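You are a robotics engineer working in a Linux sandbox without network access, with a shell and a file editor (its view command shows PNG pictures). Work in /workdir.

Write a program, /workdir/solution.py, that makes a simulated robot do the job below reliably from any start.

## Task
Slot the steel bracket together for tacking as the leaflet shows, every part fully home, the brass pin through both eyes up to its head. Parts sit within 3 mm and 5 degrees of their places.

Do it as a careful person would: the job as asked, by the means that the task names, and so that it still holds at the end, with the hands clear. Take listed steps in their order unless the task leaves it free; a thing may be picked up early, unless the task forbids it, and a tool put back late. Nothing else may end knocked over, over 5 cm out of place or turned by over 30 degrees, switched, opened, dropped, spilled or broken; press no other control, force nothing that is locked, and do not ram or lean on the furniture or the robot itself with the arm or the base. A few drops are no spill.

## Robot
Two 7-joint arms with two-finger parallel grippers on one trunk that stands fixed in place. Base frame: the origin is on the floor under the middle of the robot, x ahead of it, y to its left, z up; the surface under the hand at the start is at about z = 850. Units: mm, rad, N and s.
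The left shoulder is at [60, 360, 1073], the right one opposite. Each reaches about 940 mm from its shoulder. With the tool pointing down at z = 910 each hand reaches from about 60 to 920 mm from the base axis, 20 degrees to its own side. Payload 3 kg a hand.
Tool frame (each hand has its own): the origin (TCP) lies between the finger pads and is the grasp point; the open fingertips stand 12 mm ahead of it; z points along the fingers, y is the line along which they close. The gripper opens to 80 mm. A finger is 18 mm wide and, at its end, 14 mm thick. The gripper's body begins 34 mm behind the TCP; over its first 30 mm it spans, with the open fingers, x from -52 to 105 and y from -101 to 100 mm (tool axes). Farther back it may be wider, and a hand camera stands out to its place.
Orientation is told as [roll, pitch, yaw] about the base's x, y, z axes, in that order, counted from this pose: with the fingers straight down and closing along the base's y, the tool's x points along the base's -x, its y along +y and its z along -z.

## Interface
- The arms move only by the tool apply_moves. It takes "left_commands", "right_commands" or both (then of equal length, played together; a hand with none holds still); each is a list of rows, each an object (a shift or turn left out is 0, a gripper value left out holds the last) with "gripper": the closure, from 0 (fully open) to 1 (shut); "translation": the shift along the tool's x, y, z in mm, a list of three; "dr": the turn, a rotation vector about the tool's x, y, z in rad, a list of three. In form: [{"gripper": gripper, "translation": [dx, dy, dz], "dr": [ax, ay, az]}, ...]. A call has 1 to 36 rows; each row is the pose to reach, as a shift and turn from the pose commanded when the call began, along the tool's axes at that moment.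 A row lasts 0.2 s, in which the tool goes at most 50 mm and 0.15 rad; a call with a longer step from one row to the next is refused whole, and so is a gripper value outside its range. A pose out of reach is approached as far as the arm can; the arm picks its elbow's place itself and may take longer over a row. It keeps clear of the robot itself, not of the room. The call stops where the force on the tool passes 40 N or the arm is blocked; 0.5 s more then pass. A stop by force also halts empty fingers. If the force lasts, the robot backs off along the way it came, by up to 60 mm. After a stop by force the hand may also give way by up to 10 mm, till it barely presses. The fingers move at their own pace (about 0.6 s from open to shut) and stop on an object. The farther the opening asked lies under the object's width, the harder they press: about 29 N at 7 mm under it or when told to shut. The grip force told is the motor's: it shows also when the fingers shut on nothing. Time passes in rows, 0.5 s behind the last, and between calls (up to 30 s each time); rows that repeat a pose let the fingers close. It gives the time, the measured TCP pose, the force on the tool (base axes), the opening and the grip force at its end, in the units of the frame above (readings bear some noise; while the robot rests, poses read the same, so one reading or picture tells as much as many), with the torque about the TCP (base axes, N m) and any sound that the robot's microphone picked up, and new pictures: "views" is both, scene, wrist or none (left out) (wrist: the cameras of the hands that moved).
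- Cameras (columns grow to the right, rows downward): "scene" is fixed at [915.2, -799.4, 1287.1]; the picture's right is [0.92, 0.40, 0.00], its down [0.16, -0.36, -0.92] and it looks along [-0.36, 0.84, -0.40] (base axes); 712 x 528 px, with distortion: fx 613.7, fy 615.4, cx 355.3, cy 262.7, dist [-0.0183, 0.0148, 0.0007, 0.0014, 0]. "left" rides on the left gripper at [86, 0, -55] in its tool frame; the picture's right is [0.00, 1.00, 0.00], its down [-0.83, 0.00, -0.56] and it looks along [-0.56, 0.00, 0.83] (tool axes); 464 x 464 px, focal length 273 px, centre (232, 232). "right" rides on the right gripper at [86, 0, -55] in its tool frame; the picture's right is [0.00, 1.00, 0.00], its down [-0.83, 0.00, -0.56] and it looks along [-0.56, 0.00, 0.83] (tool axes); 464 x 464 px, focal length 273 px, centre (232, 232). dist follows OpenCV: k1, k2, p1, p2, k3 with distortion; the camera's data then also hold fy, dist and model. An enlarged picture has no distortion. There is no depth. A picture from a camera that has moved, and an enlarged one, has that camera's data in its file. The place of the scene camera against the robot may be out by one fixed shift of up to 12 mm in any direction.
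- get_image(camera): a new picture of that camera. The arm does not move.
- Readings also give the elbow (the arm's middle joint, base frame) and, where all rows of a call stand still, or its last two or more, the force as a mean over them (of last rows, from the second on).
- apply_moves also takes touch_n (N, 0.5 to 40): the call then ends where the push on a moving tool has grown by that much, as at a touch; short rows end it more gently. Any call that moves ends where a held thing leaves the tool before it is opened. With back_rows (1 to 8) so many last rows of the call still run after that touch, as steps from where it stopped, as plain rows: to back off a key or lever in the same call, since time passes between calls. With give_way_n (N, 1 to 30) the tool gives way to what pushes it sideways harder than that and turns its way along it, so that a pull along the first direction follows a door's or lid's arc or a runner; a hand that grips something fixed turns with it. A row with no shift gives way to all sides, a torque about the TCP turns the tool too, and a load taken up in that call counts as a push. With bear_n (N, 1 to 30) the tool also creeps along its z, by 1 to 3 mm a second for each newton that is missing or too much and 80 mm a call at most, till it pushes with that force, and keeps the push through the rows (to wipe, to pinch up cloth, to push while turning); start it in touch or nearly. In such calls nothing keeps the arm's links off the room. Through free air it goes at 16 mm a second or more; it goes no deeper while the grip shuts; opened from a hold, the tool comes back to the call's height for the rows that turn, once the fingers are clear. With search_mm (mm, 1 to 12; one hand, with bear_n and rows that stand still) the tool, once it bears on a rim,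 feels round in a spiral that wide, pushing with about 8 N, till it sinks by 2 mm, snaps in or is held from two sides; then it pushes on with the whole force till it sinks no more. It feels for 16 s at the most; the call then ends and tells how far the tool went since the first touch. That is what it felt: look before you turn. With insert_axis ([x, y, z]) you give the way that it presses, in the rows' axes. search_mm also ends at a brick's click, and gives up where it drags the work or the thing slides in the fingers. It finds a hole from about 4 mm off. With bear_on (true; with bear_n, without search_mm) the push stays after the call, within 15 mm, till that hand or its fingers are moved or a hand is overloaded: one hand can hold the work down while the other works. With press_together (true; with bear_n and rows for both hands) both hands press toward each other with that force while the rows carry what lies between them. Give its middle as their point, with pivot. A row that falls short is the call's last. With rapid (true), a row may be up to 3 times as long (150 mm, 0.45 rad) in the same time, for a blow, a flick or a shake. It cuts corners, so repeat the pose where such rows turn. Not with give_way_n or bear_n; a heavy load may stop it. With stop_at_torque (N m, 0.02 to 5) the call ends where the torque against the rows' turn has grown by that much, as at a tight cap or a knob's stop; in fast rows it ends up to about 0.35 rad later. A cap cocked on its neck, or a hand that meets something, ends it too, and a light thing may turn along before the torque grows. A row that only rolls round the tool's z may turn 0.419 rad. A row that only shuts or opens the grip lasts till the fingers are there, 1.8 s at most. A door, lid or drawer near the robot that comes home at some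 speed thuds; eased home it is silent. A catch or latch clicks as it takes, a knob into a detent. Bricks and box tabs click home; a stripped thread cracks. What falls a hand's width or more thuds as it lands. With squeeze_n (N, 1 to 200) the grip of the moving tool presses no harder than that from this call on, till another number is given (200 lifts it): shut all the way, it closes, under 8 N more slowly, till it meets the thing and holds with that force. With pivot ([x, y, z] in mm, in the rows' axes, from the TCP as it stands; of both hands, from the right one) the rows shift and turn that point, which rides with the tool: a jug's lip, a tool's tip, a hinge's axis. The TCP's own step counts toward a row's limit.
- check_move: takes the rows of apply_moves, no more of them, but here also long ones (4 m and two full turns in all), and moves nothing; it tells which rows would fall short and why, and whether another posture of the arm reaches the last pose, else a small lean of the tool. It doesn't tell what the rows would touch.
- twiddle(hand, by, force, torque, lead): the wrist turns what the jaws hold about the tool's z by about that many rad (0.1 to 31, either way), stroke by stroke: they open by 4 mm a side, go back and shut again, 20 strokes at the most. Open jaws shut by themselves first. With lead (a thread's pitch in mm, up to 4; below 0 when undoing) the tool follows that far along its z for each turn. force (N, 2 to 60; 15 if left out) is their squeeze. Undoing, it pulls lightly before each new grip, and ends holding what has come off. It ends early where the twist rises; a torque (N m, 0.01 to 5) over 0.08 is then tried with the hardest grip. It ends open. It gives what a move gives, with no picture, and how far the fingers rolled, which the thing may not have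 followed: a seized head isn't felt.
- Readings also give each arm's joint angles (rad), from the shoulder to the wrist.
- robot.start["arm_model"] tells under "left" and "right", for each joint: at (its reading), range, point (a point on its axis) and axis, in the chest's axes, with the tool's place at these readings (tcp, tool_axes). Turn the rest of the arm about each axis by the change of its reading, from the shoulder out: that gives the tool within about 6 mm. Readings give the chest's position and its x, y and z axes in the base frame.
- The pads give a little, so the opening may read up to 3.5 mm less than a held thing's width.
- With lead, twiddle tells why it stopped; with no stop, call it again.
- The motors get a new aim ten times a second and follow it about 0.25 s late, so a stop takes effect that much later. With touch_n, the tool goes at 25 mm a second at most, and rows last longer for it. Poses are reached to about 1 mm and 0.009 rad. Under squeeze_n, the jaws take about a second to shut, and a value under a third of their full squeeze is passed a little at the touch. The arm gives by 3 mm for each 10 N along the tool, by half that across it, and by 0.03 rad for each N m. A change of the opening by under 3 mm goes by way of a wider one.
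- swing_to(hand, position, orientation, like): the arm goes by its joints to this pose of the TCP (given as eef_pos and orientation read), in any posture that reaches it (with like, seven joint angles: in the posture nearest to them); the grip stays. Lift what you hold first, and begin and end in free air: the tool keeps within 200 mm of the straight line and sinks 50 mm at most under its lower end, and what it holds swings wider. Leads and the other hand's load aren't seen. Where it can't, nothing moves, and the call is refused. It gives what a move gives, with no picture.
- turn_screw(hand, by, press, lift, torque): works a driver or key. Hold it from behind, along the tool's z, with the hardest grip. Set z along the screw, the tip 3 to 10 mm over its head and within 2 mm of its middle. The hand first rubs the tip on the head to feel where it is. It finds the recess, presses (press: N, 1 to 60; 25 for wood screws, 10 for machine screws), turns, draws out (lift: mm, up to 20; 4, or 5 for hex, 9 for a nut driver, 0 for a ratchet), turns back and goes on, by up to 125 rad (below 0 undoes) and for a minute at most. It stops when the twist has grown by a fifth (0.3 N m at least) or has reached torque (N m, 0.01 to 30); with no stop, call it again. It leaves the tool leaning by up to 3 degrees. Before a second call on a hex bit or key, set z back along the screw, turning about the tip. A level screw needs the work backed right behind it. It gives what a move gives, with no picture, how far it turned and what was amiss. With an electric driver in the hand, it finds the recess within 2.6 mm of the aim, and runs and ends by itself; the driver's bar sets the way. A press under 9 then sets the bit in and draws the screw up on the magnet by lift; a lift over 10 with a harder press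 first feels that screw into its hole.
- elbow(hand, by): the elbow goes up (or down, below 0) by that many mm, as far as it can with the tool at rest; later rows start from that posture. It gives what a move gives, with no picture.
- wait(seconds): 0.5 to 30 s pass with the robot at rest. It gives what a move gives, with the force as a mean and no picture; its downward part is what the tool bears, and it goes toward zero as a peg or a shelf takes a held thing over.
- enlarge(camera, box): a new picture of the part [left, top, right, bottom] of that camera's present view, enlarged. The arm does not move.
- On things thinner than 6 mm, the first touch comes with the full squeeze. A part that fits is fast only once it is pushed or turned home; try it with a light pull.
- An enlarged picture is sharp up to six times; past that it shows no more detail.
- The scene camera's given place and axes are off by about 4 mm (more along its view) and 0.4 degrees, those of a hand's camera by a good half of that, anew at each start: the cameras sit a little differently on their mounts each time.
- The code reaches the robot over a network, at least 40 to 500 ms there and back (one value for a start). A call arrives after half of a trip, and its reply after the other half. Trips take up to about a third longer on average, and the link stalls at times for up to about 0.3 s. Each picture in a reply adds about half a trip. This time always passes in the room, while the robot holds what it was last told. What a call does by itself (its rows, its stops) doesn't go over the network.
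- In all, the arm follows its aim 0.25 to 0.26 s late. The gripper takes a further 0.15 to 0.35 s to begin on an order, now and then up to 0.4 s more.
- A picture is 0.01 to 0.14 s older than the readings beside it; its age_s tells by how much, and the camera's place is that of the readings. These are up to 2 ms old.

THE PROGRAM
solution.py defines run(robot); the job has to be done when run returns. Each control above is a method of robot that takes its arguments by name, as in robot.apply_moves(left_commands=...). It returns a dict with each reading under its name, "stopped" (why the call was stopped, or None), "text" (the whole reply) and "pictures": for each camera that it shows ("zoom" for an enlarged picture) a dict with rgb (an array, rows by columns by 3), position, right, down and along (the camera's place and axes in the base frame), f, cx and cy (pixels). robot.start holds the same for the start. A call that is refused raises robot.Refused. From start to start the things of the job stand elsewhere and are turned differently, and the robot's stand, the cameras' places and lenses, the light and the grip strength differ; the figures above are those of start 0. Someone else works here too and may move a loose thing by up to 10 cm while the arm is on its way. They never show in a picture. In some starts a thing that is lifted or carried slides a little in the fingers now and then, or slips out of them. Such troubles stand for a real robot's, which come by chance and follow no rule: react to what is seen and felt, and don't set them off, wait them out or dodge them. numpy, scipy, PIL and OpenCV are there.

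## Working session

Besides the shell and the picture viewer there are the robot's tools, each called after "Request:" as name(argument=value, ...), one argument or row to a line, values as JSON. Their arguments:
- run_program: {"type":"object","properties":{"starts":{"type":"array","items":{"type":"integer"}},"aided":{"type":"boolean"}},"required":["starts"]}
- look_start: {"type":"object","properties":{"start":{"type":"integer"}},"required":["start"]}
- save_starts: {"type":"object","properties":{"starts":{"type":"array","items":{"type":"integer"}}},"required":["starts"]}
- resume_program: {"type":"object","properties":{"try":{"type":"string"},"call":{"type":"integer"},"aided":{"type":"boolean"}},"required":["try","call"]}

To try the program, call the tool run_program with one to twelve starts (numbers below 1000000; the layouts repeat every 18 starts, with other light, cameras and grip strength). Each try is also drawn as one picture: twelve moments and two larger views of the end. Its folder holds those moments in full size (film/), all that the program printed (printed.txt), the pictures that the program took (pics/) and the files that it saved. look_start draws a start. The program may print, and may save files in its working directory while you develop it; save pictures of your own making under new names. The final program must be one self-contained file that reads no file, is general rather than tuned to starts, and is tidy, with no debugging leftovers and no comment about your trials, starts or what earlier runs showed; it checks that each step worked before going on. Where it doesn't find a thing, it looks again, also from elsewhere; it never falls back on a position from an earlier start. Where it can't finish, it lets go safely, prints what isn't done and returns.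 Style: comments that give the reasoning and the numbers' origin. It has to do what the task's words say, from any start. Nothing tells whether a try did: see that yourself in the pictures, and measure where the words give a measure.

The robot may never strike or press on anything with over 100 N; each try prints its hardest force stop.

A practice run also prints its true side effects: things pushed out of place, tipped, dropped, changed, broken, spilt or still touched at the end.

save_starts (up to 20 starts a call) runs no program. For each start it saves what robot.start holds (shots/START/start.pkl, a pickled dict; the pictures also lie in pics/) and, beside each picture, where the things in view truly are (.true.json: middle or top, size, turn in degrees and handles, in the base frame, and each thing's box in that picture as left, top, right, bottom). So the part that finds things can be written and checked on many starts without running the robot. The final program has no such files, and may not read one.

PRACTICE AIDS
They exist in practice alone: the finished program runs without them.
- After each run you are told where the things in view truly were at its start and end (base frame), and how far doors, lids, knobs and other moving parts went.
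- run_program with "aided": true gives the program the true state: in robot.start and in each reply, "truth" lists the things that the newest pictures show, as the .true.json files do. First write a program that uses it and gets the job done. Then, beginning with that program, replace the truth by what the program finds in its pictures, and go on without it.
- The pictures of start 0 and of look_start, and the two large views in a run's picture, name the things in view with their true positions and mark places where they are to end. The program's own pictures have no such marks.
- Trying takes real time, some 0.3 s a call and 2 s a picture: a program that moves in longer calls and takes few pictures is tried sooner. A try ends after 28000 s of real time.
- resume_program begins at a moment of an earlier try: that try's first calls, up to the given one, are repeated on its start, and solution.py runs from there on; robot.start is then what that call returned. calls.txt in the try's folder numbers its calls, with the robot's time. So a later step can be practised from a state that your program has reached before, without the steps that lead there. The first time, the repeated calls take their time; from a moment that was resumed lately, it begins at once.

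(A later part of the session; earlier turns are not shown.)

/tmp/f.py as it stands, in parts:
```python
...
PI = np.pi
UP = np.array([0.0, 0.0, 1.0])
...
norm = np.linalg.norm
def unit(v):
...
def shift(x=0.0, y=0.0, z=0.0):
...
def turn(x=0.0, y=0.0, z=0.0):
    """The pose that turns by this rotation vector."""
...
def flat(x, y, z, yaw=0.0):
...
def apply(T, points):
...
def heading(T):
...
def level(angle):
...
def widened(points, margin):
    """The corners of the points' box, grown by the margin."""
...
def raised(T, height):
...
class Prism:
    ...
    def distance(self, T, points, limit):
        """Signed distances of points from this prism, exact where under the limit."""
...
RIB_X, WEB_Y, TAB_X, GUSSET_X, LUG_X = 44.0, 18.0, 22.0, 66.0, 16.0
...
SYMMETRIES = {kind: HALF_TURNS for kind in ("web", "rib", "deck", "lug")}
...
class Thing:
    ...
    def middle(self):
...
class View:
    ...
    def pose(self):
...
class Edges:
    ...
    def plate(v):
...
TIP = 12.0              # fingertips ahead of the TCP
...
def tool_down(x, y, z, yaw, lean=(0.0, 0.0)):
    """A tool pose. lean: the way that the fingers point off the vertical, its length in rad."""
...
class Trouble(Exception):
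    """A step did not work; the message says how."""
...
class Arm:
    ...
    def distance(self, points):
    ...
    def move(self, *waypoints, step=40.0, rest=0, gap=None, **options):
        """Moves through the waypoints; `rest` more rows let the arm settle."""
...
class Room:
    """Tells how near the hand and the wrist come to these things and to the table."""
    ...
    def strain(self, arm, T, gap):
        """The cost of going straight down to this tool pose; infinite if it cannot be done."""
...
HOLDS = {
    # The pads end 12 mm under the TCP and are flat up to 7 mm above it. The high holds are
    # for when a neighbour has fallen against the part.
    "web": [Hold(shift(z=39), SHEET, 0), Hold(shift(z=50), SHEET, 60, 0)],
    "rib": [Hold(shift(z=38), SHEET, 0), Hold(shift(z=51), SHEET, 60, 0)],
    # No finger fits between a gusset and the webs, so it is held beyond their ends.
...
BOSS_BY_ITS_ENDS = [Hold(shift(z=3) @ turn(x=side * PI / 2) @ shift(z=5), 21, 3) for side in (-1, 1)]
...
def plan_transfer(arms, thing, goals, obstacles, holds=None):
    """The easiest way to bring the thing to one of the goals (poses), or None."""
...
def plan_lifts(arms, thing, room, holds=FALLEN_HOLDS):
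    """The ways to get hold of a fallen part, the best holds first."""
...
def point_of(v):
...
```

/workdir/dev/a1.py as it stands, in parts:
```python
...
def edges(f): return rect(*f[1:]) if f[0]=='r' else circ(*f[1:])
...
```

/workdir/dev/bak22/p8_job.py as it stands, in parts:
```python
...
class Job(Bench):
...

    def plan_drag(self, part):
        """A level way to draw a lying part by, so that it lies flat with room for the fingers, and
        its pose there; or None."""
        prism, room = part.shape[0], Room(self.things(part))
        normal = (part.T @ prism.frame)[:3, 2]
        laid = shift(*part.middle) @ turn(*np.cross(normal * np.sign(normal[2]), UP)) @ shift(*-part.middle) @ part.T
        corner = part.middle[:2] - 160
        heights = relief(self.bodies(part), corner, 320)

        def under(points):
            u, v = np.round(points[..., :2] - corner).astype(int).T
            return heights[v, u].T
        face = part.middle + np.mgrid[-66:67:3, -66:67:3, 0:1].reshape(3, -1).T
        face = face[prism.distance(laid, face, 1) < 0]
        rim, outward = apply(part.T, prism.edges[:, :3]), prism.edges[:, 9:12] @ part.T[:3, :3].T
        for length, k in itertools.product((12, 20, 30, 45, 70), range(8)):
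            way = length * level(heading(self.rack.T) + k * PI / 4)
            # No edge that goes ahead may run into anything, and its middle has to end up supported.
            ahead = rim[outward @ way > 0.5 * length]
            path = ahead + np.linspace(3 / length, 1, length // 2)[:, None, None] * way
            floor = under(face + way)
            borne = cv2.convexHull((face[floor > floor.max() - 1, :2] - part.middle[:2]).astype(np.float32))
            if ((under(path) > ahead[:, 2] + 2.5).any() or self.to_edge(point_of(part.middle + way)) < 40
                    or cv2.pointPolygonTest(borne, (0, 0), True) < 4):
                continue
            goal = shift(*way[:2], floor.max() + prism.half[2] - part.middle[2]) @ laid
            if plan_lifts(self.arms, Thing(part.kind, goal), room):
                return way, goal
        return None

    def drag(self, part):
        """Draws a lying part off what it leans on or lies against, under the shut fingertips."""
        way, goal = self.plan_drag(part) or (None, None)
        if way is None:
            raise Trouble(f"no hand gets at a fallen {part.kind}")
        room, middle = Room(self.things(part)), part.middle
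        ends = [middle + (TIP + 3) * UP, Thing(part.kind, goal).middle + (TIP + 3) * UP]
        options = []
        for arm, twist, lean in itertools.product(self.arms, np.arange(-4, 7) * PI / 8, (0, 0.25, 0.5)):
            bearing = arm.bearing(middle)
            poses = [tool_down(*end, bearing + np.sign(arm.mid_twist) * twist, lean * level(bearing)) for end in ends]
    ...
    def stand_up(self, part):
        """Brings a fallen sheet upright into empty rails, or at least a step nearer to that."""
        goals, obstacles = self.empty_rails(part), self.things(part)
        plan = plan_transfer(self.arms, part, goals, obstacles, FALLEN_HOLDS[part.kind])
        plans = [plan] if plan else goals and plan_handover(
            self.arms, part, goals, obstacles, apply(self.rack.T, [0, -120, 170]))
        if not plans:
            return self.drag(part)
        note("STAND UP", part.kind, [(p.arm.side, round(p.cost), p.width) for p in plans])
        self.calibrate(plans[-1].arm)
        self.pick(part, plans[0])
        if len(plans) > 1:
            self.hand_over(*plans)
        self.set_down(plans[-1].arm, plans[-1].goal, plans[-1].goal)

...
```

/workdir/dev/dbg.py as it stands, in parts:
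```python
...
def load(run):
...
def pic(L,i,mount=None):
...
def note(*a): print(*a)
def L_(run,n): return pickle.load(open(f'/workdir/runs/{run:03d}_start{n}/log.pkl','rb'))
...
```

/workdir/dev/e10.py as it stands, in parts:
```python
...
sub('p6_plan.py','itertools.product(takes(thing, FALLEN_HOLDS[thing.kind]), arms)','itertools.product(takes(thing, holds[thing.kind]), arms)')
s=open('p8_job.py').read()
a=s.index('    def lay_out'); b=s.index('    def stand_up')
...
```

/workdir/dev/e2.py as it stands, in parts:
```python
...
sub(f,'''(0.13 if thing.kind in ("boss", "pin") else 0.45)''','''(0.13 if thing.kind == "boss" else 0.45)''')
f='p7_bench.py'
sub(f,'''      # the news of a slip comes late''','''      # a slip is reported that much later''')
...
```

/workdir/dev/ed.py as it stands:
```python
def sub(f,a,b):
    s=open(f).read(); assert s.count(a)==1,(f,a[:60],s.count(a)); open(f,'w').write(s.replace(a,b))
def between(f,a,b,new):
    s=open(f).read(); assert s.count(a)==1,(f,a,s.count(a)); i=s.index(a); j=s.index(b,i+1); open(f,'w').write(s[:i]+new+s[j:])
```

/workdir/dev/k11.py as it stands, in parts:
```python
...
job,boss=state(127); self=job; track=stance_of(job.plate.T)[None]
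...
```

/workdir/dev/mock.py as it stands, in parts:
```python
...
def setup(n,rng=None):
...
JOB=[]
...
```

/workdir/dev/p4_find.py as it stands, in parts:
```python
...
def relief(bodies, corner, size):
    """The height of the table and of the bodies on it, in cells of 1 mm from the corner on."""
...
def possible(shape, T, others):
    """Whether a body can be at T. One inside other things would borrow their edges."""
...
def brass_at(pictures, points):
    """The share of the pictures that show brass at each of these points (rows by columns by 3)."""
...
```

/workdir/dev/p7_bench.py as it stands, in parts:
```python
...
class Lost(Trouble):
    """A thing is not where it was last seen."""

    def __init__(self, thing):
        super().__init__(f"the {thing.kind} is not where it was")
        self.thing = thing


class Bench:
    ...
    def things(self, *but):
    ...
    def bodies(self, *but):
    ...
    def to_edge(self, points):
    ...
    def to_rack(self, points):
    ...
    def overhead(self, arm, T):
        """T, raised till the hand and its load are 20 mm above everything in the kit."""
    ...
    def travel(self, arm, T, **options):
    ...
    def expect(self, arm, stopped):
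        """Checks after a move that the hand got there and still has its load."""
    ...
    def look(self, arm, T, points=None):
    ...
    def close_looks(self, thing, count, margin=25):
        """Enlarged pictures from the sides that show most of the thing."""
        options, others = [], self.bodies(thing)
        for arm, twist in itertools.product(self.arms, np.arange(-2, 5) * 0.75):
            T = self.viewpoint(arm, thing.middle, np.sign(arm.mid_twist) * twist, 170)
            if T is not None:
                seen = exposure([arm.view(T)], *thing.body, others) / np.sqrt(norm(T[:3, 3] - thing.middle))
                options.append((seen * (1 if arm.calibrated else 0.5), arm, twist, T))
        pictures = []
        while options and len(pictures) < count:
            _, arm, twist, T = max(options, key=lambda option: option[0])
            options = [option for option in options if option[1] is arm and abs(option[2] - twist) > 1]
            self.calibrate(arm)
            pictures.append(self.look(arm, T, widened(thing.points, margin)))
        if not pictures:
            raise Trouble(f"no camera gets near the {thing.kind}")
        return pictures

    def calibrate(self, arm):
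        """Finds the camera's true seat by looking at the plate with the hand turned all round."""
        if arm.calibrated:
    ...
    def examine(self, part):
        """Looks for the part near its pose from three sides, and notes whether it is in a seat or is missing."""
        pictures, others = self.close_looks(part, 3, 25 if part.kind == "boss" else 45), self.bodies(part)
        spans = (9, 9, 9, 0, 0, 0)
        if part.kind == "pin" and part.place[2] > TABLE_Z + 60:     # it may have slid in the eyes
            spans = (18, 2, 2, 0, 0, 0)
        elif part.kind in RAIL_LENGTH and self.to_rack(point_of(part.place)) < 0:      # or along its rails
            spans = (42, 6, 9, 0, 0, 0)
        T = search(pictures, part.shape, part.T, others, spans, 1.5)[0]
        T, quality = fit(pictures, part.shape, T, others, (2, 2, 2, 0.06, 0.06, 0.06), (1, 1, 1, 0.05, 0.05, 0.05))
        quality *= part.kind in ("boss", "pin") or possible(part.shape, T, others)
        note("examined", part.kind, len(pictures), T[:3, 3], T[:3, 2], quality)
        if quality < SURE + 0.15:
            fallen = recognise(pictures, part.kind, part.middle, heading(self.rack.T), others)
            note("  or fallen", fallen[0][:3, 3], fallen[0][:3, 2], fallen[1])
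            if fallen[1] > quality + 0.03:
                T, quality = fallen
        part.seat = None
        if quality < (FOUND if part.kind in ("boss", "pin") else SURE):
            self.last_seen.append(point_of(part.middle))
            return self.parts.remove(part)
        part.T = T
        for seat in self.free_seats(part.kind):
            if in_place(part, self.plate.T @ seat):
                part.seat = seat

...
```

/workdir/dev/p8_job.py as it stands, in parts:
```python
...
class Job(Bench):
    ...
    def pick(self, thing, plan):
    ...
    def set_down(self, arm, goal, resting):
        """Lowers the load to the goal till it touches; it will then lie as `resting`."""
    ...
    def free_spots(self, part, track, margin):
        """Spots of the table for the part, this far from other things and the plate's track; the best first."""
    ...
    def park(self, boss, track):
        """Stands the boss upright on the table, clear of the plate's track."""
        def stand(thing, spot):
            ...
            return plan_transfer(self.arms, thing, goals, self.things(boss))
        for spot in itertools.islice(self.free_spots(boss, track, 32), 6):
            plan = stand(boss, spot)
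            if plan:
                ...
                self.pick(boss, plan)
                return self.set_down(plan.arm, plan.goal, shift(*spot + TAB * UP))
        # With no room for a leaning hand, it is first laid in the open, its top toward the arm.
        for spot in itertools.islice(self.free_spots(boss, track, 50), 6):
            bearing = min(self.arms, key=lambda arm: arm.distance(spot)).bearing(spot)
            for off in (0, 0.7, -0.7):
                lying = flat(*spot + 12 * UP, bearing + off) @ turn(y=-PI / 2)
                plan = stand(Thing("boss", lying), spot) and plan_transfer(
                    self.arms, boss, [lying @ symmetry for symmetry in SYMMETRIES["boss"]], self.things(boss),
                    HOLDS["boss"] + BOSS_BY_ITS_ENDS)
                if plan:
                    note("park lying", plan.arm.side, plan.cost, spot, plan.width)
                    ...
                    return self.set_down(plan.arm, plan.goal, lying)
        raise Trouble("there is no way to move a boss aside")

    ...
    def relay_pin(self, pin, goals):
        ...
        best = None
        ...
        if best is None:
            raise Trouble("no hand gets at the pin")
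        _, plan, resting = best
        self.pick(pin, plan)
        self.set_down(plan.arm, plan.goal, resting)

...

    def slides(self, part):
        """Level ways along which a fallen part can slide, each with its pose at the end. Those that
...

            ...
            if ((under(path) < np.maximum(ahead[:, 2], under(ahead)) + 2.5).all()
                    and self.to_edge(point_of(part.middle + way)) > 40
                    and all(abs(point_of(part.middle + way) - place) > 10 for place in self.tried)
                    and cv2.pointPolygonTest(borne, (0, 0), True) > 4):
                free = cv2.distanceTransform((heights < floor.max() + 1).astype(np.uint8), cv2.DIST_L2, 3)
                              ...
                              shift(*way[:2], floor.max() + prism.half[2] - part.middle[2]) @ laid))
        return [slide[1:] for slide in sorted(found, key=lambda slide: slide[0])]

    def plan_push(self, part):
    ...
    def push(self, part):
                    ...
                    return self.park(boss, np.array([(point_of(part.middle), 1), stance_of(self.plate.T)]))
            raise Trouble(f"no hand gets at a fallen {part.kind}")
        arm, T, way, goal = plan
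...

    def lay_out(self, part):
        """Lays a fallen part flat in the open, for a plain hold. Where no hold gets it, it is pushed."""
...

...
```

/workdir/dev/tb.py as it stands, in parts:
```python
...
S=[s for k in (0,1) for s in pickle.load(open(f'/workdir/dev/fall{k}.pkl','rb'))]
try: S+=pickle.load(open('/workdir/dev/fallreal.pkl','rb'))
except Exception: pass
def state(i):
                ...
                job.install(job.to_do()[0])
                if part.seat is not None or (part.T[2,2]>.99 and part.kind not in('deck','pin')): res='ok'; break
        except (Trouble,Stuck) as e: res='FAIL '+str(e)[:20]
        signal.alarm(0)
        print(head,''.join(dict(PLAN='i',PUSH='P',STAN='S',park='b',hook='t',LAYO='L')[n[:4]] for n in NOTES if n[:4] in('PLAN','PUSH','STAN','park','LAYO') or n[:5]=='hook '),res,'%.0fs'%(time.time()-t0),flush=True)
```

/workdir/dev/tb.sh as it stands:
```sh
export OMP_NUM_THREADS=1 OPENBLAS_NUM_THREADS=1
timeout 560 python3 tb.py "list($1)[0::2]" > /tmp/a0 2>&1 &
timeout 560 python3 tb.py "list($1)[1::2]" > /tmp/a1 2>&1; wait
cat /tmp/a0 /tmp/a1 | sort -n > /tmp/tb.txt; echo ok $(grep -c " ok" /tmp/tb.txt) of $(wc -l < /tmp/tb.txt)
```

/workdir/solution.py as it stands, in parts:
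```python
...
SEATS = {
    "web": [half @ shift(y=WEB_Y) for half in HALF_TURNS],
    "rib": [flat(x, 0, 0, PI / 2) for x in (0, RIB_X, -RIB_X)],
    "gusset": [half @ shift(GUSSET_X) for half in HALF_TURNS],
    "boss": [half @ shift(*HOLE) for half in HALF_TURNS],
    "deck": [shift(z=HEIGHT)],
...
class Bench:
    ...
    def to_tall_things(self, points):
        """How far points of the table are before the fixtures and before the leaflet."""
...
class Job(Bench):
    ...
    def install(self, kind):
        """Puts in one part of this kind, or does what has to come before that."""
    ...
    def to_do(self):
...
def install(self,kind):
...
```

```bash
cd /workdir/dev; cat > /tmp/e.py <<'E'
from ed import sub
f='p7_bench.py'
sub(f,'''    """A thing is not where it was last seen."""

    def __init__(self, thing):
        super().__init__(f"the {thing.kind} is not where it was")''','''    """A thing is not where it was last seen, or for another reason needs a new look."""

    def __init__(self, thing, reason="is not where it was"):
        super().__init__(f"the {thing.kind} {reason}")''')
sub(f,'''            options = [option for option in options if option[1] is arm and abs(option[2] - twist) > 1]
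            self.calibrate(arm)
            pictures.append(self.look(arm, T, widened(thing.points, margin)))
''','''            self.calibrate(arm)
            try:
                pictures.append(self.look(arm, T, widened(thing.points, margin)))
                options = [option for option in options if option[1] is arm and abs(option[2] - twist) > 1]
            except Trouble:     # an arm that reaches far across has the trunk in its way
                note("look failed", arm.side)
                options = [option for option in options if (option[3] is not T if pictures else option[1] is not arm)]
''')
sub(f,'''        quality *= part.kind in ("boss", "pin") or possible(part.shape, T, others)
''','''        if part.kind == "pin":      # by their edges alone, two rails pass for it
            quality *= brass_at(pictures, apply(T, part.edges)[None]).mean() > 0.25
        elif part.kind != "boss":
            quality *= possible(part.shape, T, others)
''')
f='p8_job.py'
sub(f,'''        for spot in itertools.islice(self.free_spots(boss, track, 32), 6):
            plan = stand(boss, spot)''','''        holds = HOLDS["boss"] + BOSS_BY_ITS_ENDS
        if not any(plan_lifts(self.arms, boss, Room(self.things(boss)), {"boss": holds})):
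            return self.drag(boss)
        for spot in itertools.islice(self.free_spots(boss, track, 32), 6 if boss.T[2, 2] > -0.5 else 0):
            plan = stand(boss, spot)''')
sub(f,'''        # With no room for a leaning hand, it is first laid in the open, its top toward the arm.
        for spot in itertools.islice(self.free_spots(boss, track, 50), 6):
            bearing = min(self.arms, key=lambda arm: arm.distance(spot)).bearing(spot)
            for off in (0, 0.7, -0.7):
                lying = flat(*spot + 12 * UP, bearing + off) @ turn(y=-PI / 2)
                plan = stand(Thing("boss", lying), spot) and plan_transfer(
                    self.arms, boss, [lying @ symmetry for symmetry in SYMMETRIES["boss"]], self.things(boss),
                    HOLDS["boss"] + BOSS_BY_ITS_ENDS)
''','''        # On its head, or with no room for a leaning hand, it is first laid in the open, its top toward the arm.
        aslant = shift(x=2) @ turn(y=-0.25) if boss.T[2, 2] <= -0.5 else np.eye(4)
        for spot in itertools.islice(self.free_spots(boss, track, 50), 5):
            bearing = min(self.arms, key=lambda arm: arm.distance(spot)).bearing(spot)
            for off in (0, 0.7, -0.7, 1.5, -1.5):
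                lying = flat(*spot + 12 * UP, bearing + off) @ turn(y=-PI / 2)
                goals = [lying @ aslant @ symmetry for symmetry in SYMMETRIES["boss"]]
                plan = stand(Thing("boss", lying), spot) and plan_transfer(
                    self.arms, boss, goals, self.things(boss), holds)
''')
sub(f,'''        raise Trouble("there is no way to move a boss aside")''','''        return self.drag(boss)''')
sub(f,'''            raise Trouble("no hand gets at the pin")
        _, plan, resting = best
        self.pick(pin, plan)
        self.set_down(plan.arm, plan.goal, resting)''','''            return self.drag(pin)
        _, plan, resting = best
        self.pick(pin, plan)
        return self.set_down(plan.arm, plan.goal, resting)''')
sub(f,'''            raise Trouble(f"no hand gets at a fallen {part.kind}")''','''            return self.drag(part)''')
sub(f,'''        return [slide[1:] for slide in sorted(found, key=lambda slide: slide[0])]
''','''        # One that leans on another can also slide along it, till an end stands out.
        along = np.cross((part.T @ prism.frame)[:3, 2], UP)
        for way in np.outer((32, -32, 46, -46) if norm(along) > 0.35 else (), unit(along)):
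            if self.untried(part, way) and possible(part.shape, shift(*way) @ part.T, self.bodies(part)):
                found.append((np.inf, way, shift(*way) @ part.T))
        return [slide[1:] for slide in sorted(found, key=lambda slide: slide[0])]
''')
sub(f,'''                    and self.to_edge(point_of(part.middle + way)) > 40
                    and all(abs(point_of(part.middle + way) - place) > 10 for place in self.tried)
                    and cv2''','''                    and self.untried(part, way) and cv2''')
sub(f,'''    def slides(self, part):''','''    def untried(self, part, way):
        """Whether this way takes the part to a new place, well within the table's edges."""
        end = point_of(part.middle + way)
        return self.to_edge(end) > 40 and all(abs(end - place) > 10 for place in self.tried)

    def slides(self, part):''')
sub(f,'''    def lay_out(self, part):''','''    def plan_drag(self, part):
        """The arm, the shut hand's pose on top of the part, and the way that leaves the part the most room."""
        points, corner, room = part.points, part.middle[:2] - 250, Room(self.things(part))
        heights = relief(self.bodies(part), corner, 500)
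        free = cv2.distanceTransform((heights < points[:, 2].min() + 3).astype(np.uint8), cv2.DIST_L2, 3)

        def under(way, chart):
            u, v = np.round((points + way)[:, :2] - corner).astype(int).T
            return chart[v, u]
        # The chart is shrunk by 2 mm, since the part may scrape along what it lies against.
        heights = cv2.erode(heights, np.ones((5, 5)))
        square = heading((self.rack if self.to_rack(point_of(part.middle)) < 20 else self.plate).T)
        ways = [length * level(square + k * PI / 12) for length in (25, 45) for k in range(24)]
        ways = [way for way in ways if self.untried(part, way) and all(
            (under(s * way, heights) < points[:, 2] + 3).all() for s in np.linspace(0.2, 1, 9))]
        top = relief([part.body], part.middle[:2] - 10, 20).max()
        poses = [(norm([x, y]) / 3, tool_down(*part.middle[:2], top + TIP, square + k * PI / 2) @ shift(x, y))
                 for k, x, y in itertools.product(range(4), (0, -5, 5), (0, -8, 8))]
        options = sorted(((cost + room.strain(arm, T, 0), arm, T) for cost, T in poses for arm in self.arms),
                         key=lambda option: option[0])
        for way in sorted(ways, key=lambda way: -np.minimum(under(way, free), 30).mean()):
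            for cost, arm, T in options:
                if cost < np.inf and all(room.strain(arm, shift(*s * way) @ T, 0) < np.inf for s in (0.3, 0.6, 1)):
                    return arm, T, way
        raise Lost(part, "lies where no hand gets at it")

    def drag(self, part):
        """Draws a part that no finger gets behind into the open, with the fingertips bearing on it."""
        arm, T, way = self.plan_drag(part)
        note("DRAG", part.kind, arm.side, way)
        self.tried += (point_of(part.middle), point_of(part.middle + way))
        self.calibrate(arm)
        self.travel(arm, self.overhead(arm, T), gap=0, rest=2)
        self.expect(arm, arm.move(raised(T, 8), step=8, touch_n=4))
        arm.move(raised(T, -3), step=2, touch_n=2)
        # The pads hold better on steel than steel does on steel or wood.
        arm.move(shift(*way) @ arm.aim, step=4, bear_n=4)
        note("dragged", arm.pose[:3, 3] - T[:3, 3], arm.force)
        part.T = shift(*way) @ part.T
        self.expect(arm, arm.move(self.overhead(arm, raised(arm.aim, 30)), step=15))
        self.examine(part)

    def lay_out(self, part):''')
E
PYTHONPATH=. python3 /tmp/e.py; grep -n "^def possible" -A22 p4_find.py; grep -n "^def relief" -A18 p4_find.py; sed -i "s/LAYO='L')/LAYO='L',DRAG='D')/; s/'park','LAYO')/'park','LAYO','DRAG')/" tb.py; CPU=80 sh tb.sh "[126,127,128]"; cat /tmp/tb.txt
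```

```text
208:def possible(shape, T, others):
209-    """Whether a body can be at T. One inside other things would borrow their edges."""
210-    points = np.vstack([apply(T, prism.edges[:, :3]) for prism in shape])
211-    apart = np.min([points[:, 2] - TABLE_Z] + [prism.distance(pose, points, 1) for solid, pose in others
212-                                               for prism in solid], axis=0)
213-    return apart.min() > -5 and np.mean(apart < -2.2) < 0.05
214-
215-
216-def brass_at(pictures, points):
217-    """The share of the pictures that show brass at each of these points (rows by columns by 3)."""
218-    share = 0
219-    for picture in pictures:
220-        red, green, blue = cv2.split(np.log(cv2.GaussianBlur(picture.rgb, (0, 0), 1.0).astype(np.float32) + 6))
221-        # Above the picture's median, this tint is 0.25 to 0.45 on the pin and under 0.15 on wood and steel.
222-        tint = 2 * green - red - blue
223-        brass = np.pad(np.clip((tint - np.median(tint) - 0.15) / 0.1, 0, 1)[1:-1, 1:-1], 1)
224-        share = share + picture.sample(picture.project(points), brass) / len(pictures)
225-    return share
226-
227-
228-def recognise_pin(pictures, spot, others):
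229-    """The pin lies where the pictures agree that all of its surface is brass, and nothing around it."""
230-    pin = Thing("pin", np.eye(4))
105:def relief(bodies, corner, size):
106-    """The height of the table and of the bodies on it, in cells of 1 mm from the corner on."""
107-    heights = np.full((size, size), TABLE_Z, np.float32)
108-    solids = [apply(T, prism.edges[:, :3]) for shape, T in bodies for prism in shape]
109-    for points in sorted(solids, key=lambda points: points[:, 2].max()):
110-        hull = cv2.convexHull(np.round(points[:, :2] - corner).astype(np.int32))
111-        cv2.fillConvexPoly(heights, hull, points[:, 2].max())
112-    return heights
113-
114-
115-# How a flat part can come to rest: its slope, and in how many turns about its own normal that is tried.
116-SLOPES = ((0, 1), (0.2, 8), (0.42, 8), (0.7, 4), (1.0, 4), (1.3, 4), (PI / 2, 16))
117-
118-
119-def thinness(field):
120-    """Near 1 on a sharp edge, near 0 in the broad band that the blurred rim of a reflection makes."""
121-    return np.clip(1.5 - 2.2 * norm(cv2.GaussianBlur(field, (0, 0), 3), axis=2) / (norm(field, axis=2) + 0.05),
122-                   0, 1)[..., None]
123-
ok 2 of 3
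126 web z46 t42 PS ok 6s
127 boss z11 t1 bb ok 13s
128 boss z19 t1  FAIL the boss lies where  9s
```

```bash
cd /workdir/dev; cat > k12.py <<'E'
from tb import *
self,part=state(128); print(WEB_Y,RIB_X)
points, corner, room = part.points, part.middle[:2] - 250, Room(self.things(part))
heights = relief(self.bodies(part), corner, 500)
def under(way, chart):
    u, v = np.round((points + way)[:, :2] - corner).astype(int).T
    return chart[v, u]
heights = cv2.erode(heights, np.ones((5, 5)))
square=heading(self.plate.T)
print([k for k in range(24) if all((under(s*25*level(square+k*PI/12), heights) < points[:, 2] + 3).all() for s in np.linspace(0.2, 1, 9))])
top = relief([part.body], part.middle[:2] - 10, 20).max(); print(top)
for k in range(4):
    print([round(float(room(self.arms[0],tool_down(*part.middle[:2], top + TIP, square + k * PI / 2) @ shift(x, y),0)),1) for x in (0,-5,5) for y in (0,-8,8)])
E
OMP_NUM_THREADS=1 python3 k12.py; cat > k13.py <<'E'
from dbg import *
import re
for f in sorted(glob.glob('/workdir/runs/031_start*/notes.txt')):
    s=int(f.split('start')[1].split('/')[0]); ls=[l for l in open(f) if 'pin short' in l][:1]
    if not ls: continue
    L=L_(31,s); i=int(ls[0][1:].split(']')[0])
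    T=[T for k,T,_ in L[i-1]['things'] if k=='pin'][0]
    print(s,brass_at([pic(L,j) for j in (i-2,i-1)],Thing('pin',T).points[None]).mean(),flush=True)
E
timeout 60 python3 k13.py
```

```text
18.0 44.0
[17, 18, 19, 20]
879.63043
[-7.5, 0.3, -7.3, -7.5, 0.3, -7.3, -7.0, 0.3, -7.3]
[-1.4, -1.4, -7.0, -3.7, -3.6, -7.0, 0.5, 0.5, -5.7]
[-7.5, -7.3, 0.3, -7.0, -7.3, 0.3, -7.5, -7.3, 0.3]
[-1.4, -7.0, -1.4, 0.5, -5.7, 0.5, -3.7, -7.0, -3.6]
139 0.3245531
201 0.33345982
203 0.33524778
205 0.31356144
209 0.31532547
215 0.2762418
```

```bash
cd /workdir/dev; cat > /tmp/e.py <<'E'
from ed import sub
sub('p7_bench.py','brass_at(pictures, apply(T, part.edges)[None]).mean() > 0.25','brass_at(pictures, apply(T, part.edges * [0.9, 0.5, 0.5])[None]).mean() > 0.15')
sub('p8_job.py','(0, -5, 5), (0, -8, 8))]','(0, -4, 4, -7, 7), (0, -6, 6, -11, 11))]')
E
PYTHONPATH=. python3 /tmp/e.py; cat gen.py | head -70; ls build* *.sh; cat build.sh 2>/dev/null; (CPU=80 sh tb.sh "[128,120,121,122,123,124,125]"; cat /tmp/tb.txt)
```

```text
# random fallen states: the bench before each sheet, the deck and the pin is carried
from mock import *
from scipy.optimize import minimize
def rest(job,part,xy=None,rng=None,T=None):
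    prism=part.shape[0]; F=prism.frame@shift(*prism.middle)
    g=np.mgrid[-66:67:2,-66:67:2,0:1].reshape(3,-1).T*1.; g=g[prism.distance(inv(F),g,1)<0]
    pts=np.vstack([g+[0,0,prism.half[2]],g-[0,0,prism.half[2]],apply(inv(F),prism.edges[:,:3])])
    if T is None: R0=turn(z=rng.uniform(0,2*PI))@turn(x=PI*rng.integers(2)*(part.kind!='deck'))
    else: R0=T@F; xy=R0[:2,3].copy(); R0=shift(*-R0[:3,3])@R0
    H=relief(job.bodies(part),xy-90,180)
    def h(v):
        p=apply(turn(v[0],v[1])@R0,pts); return (H[np.round(p[:,1]+90).astype(int),np.round(p[:,0]+90).astype(int)]-p[:,2]).max()+.01*norm(v)
    v=np.zeros(2)
    for s in (.2,.1,.05,.02,.01,.004):
        for _ in range(6):
            c=[v]+[v+s*level(a)[:2] for a in np.arange(16)*PI/8]; w=min(c,key=h)
            if w is v: break
            v=w
    return shift(*xy,h(v))@turn(v[0],v[1])@R0@inv(F)
if __name__=='__main__':
    out=[]; rng=np.random.default_rng(int(sys.argv[1]))
    _p=Job.pick
    def pk(self,part,plan):
        if part.kind in RAIL_LENGTH or part.kind=='deck':
            for _ in range(20):
                s=rng.uniform(.1,1); xy=(1-s)*part.middle[:2]+s*plan.goal[:2,3]+rng.normal(0,20,2)
                if self.to_edge(point_of(xy))<30: continue
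                T=rest(self,part,xy,rng); n=(T@part.shape[0].frame)[2,2]; z=Thing(part.kind,T).middle[2]
                if abs(n)>.55 and (z<888 or rng.random()<.25): break
            th=self.things(); out.append((N,[(t.kind,T if t is part else t.T,None if t.seat is None else [i for i,s in enumerate(SEATS[t.kind]) if s is t.seat][0]) for t in th],th.index(part)))
        _p(self,part,plan)
    Job.pick=pk
    for N in range(int(sys.argv[1]),12,2):
        job=setup(N); JOB[:]=[job]; job.arms[0].calibrated=True
        try:
            while job.to_do()[0]!='pin': job.install(job.to_do()[0])
        except Trouble as e: print(N,e)
        pickle.dump(out,open(f'fall{sys.argv[1]}.pkl','wb'))
    print(len(out))
all.sh
mk.sh
n4.sh
tb.sh
ok 7 of 7
120 boss z11 t75 btttttiiiiiiiib ok 22s
121 pin z21 t85 i ok 15s
122 gusset z67 t82 S ok 0s
123 lug z28 t90 S ok 2s
124 lug z19 t43 S ok 3s
125 rib z11 t9 S ok 1s
128 boss z19 t1 Di ok 14s
ls: cannot access 'build*': No such file or directory
```

```bash
cd /workdir/dev; cat > gen2.py <<'E'
from gen import *
out=[]; rng=np.random.default_rng(5)
_p=Job.pick
def pk(self,part,plan):
    if part.kind in('boss','pin'):
      for rep in range(1 if part.kind=='boss' else 2):
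        for _ in range(200):
            s=rng.uniform(.1,1); xy=(1-s)*part.middle[:2]+s*plan.goal[:2,3]+rng.normal(0,40,2)
            if self.to_edge(point_of(xy))<20 or self.to_tall_things(point_of(xy))<15: continue
            R=turn(z=rng.uniform(0,2*PI))@turn(x=rng.choice([0,PI/2,PI/2,PI]) if part.kind=='boss' else 0)
            t=Thing(part.kind,R); t.T=shift(*xy,0)@shift(*-t.middle)@R
            H=relief(self.bodies(part),xy-90,180); p=t.points; u=H[np.round(p[:,1]-xy[1]+90).astype(int),np.round(p[:,0]-xy[0]+90).astype(int)]
            T=raised(t.T,(u-p[:,2]).max())
            if H[75:105,75:105].max()<851 and H[55:125,55:125].max()<851 and rng.random()<.85: continue
            if Thing(part.kind,T).points[:,2].min()<H[90,90]+1: break
        th=self.things(); out.append((N,[(t.kind,T if t is part else t.T,None if t.seat is None else [i for i,s in enumerate(SEATS[t.kind]) if s is t.seat][0]) for t in th],th.index(part)))
    _p(self,part,plan)
Job.pick=pk
base=pickle.load(open('fallreal.pkl','rb'))[:10]
for N in range(0,18,2):
    job=setup(N); JOB[:]=[job]; job.arms[0].calibrated=True; job.nudge_pin=lambda a,p,seat:job.plate.T@seat
    try:
        while job.to_do(): job.install(job.to_do()[0])
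    except Trouble as e: print(N,e)
    pickle.dump(base+out,open('fallreal.pkl','wb'))
print(len(out))
E
sed -i "s/part.kind not in('deck','pin'))/part.kind not in('deck','pin') and (part.kind!='boss' or NOTES and any(n[:4]=='park' for n in NOTES)))/" tb.py
OMP_NUM_THREADS=1 timeout 100 python3 mock.py "[13]" | tail -2 | cut -c1-200; python3 final.py; mkdir -p bak32; cp p*.py ../solution.py bak32/; grep -c "note(\|DEV\|INJECT" ../solution.py; python3 -m pyflakes ../solution.py 2>&1 | head; awk 'length>120' ../solution.py | wc -l
(export OMP_NUM_THREADS=1 OPENBLAS_NUM_THREADS=1; nohup nice sh -c 'python3 gen2.py > /tmp/g2 2>&1; CPU=100 python3 tb.py "range(130,len(S))" > /tmp/tb2.txt 2>&1' >/dev/null 2>&1 &)
```

```text
13 13 tows 5 parks 2 left 7 maxcost 29 plate [ 467. -209.] 482s room 99 reach 0 cpu 26 
2530 lines; longest 119
0
python3.13: No module named pyflakes
0
```

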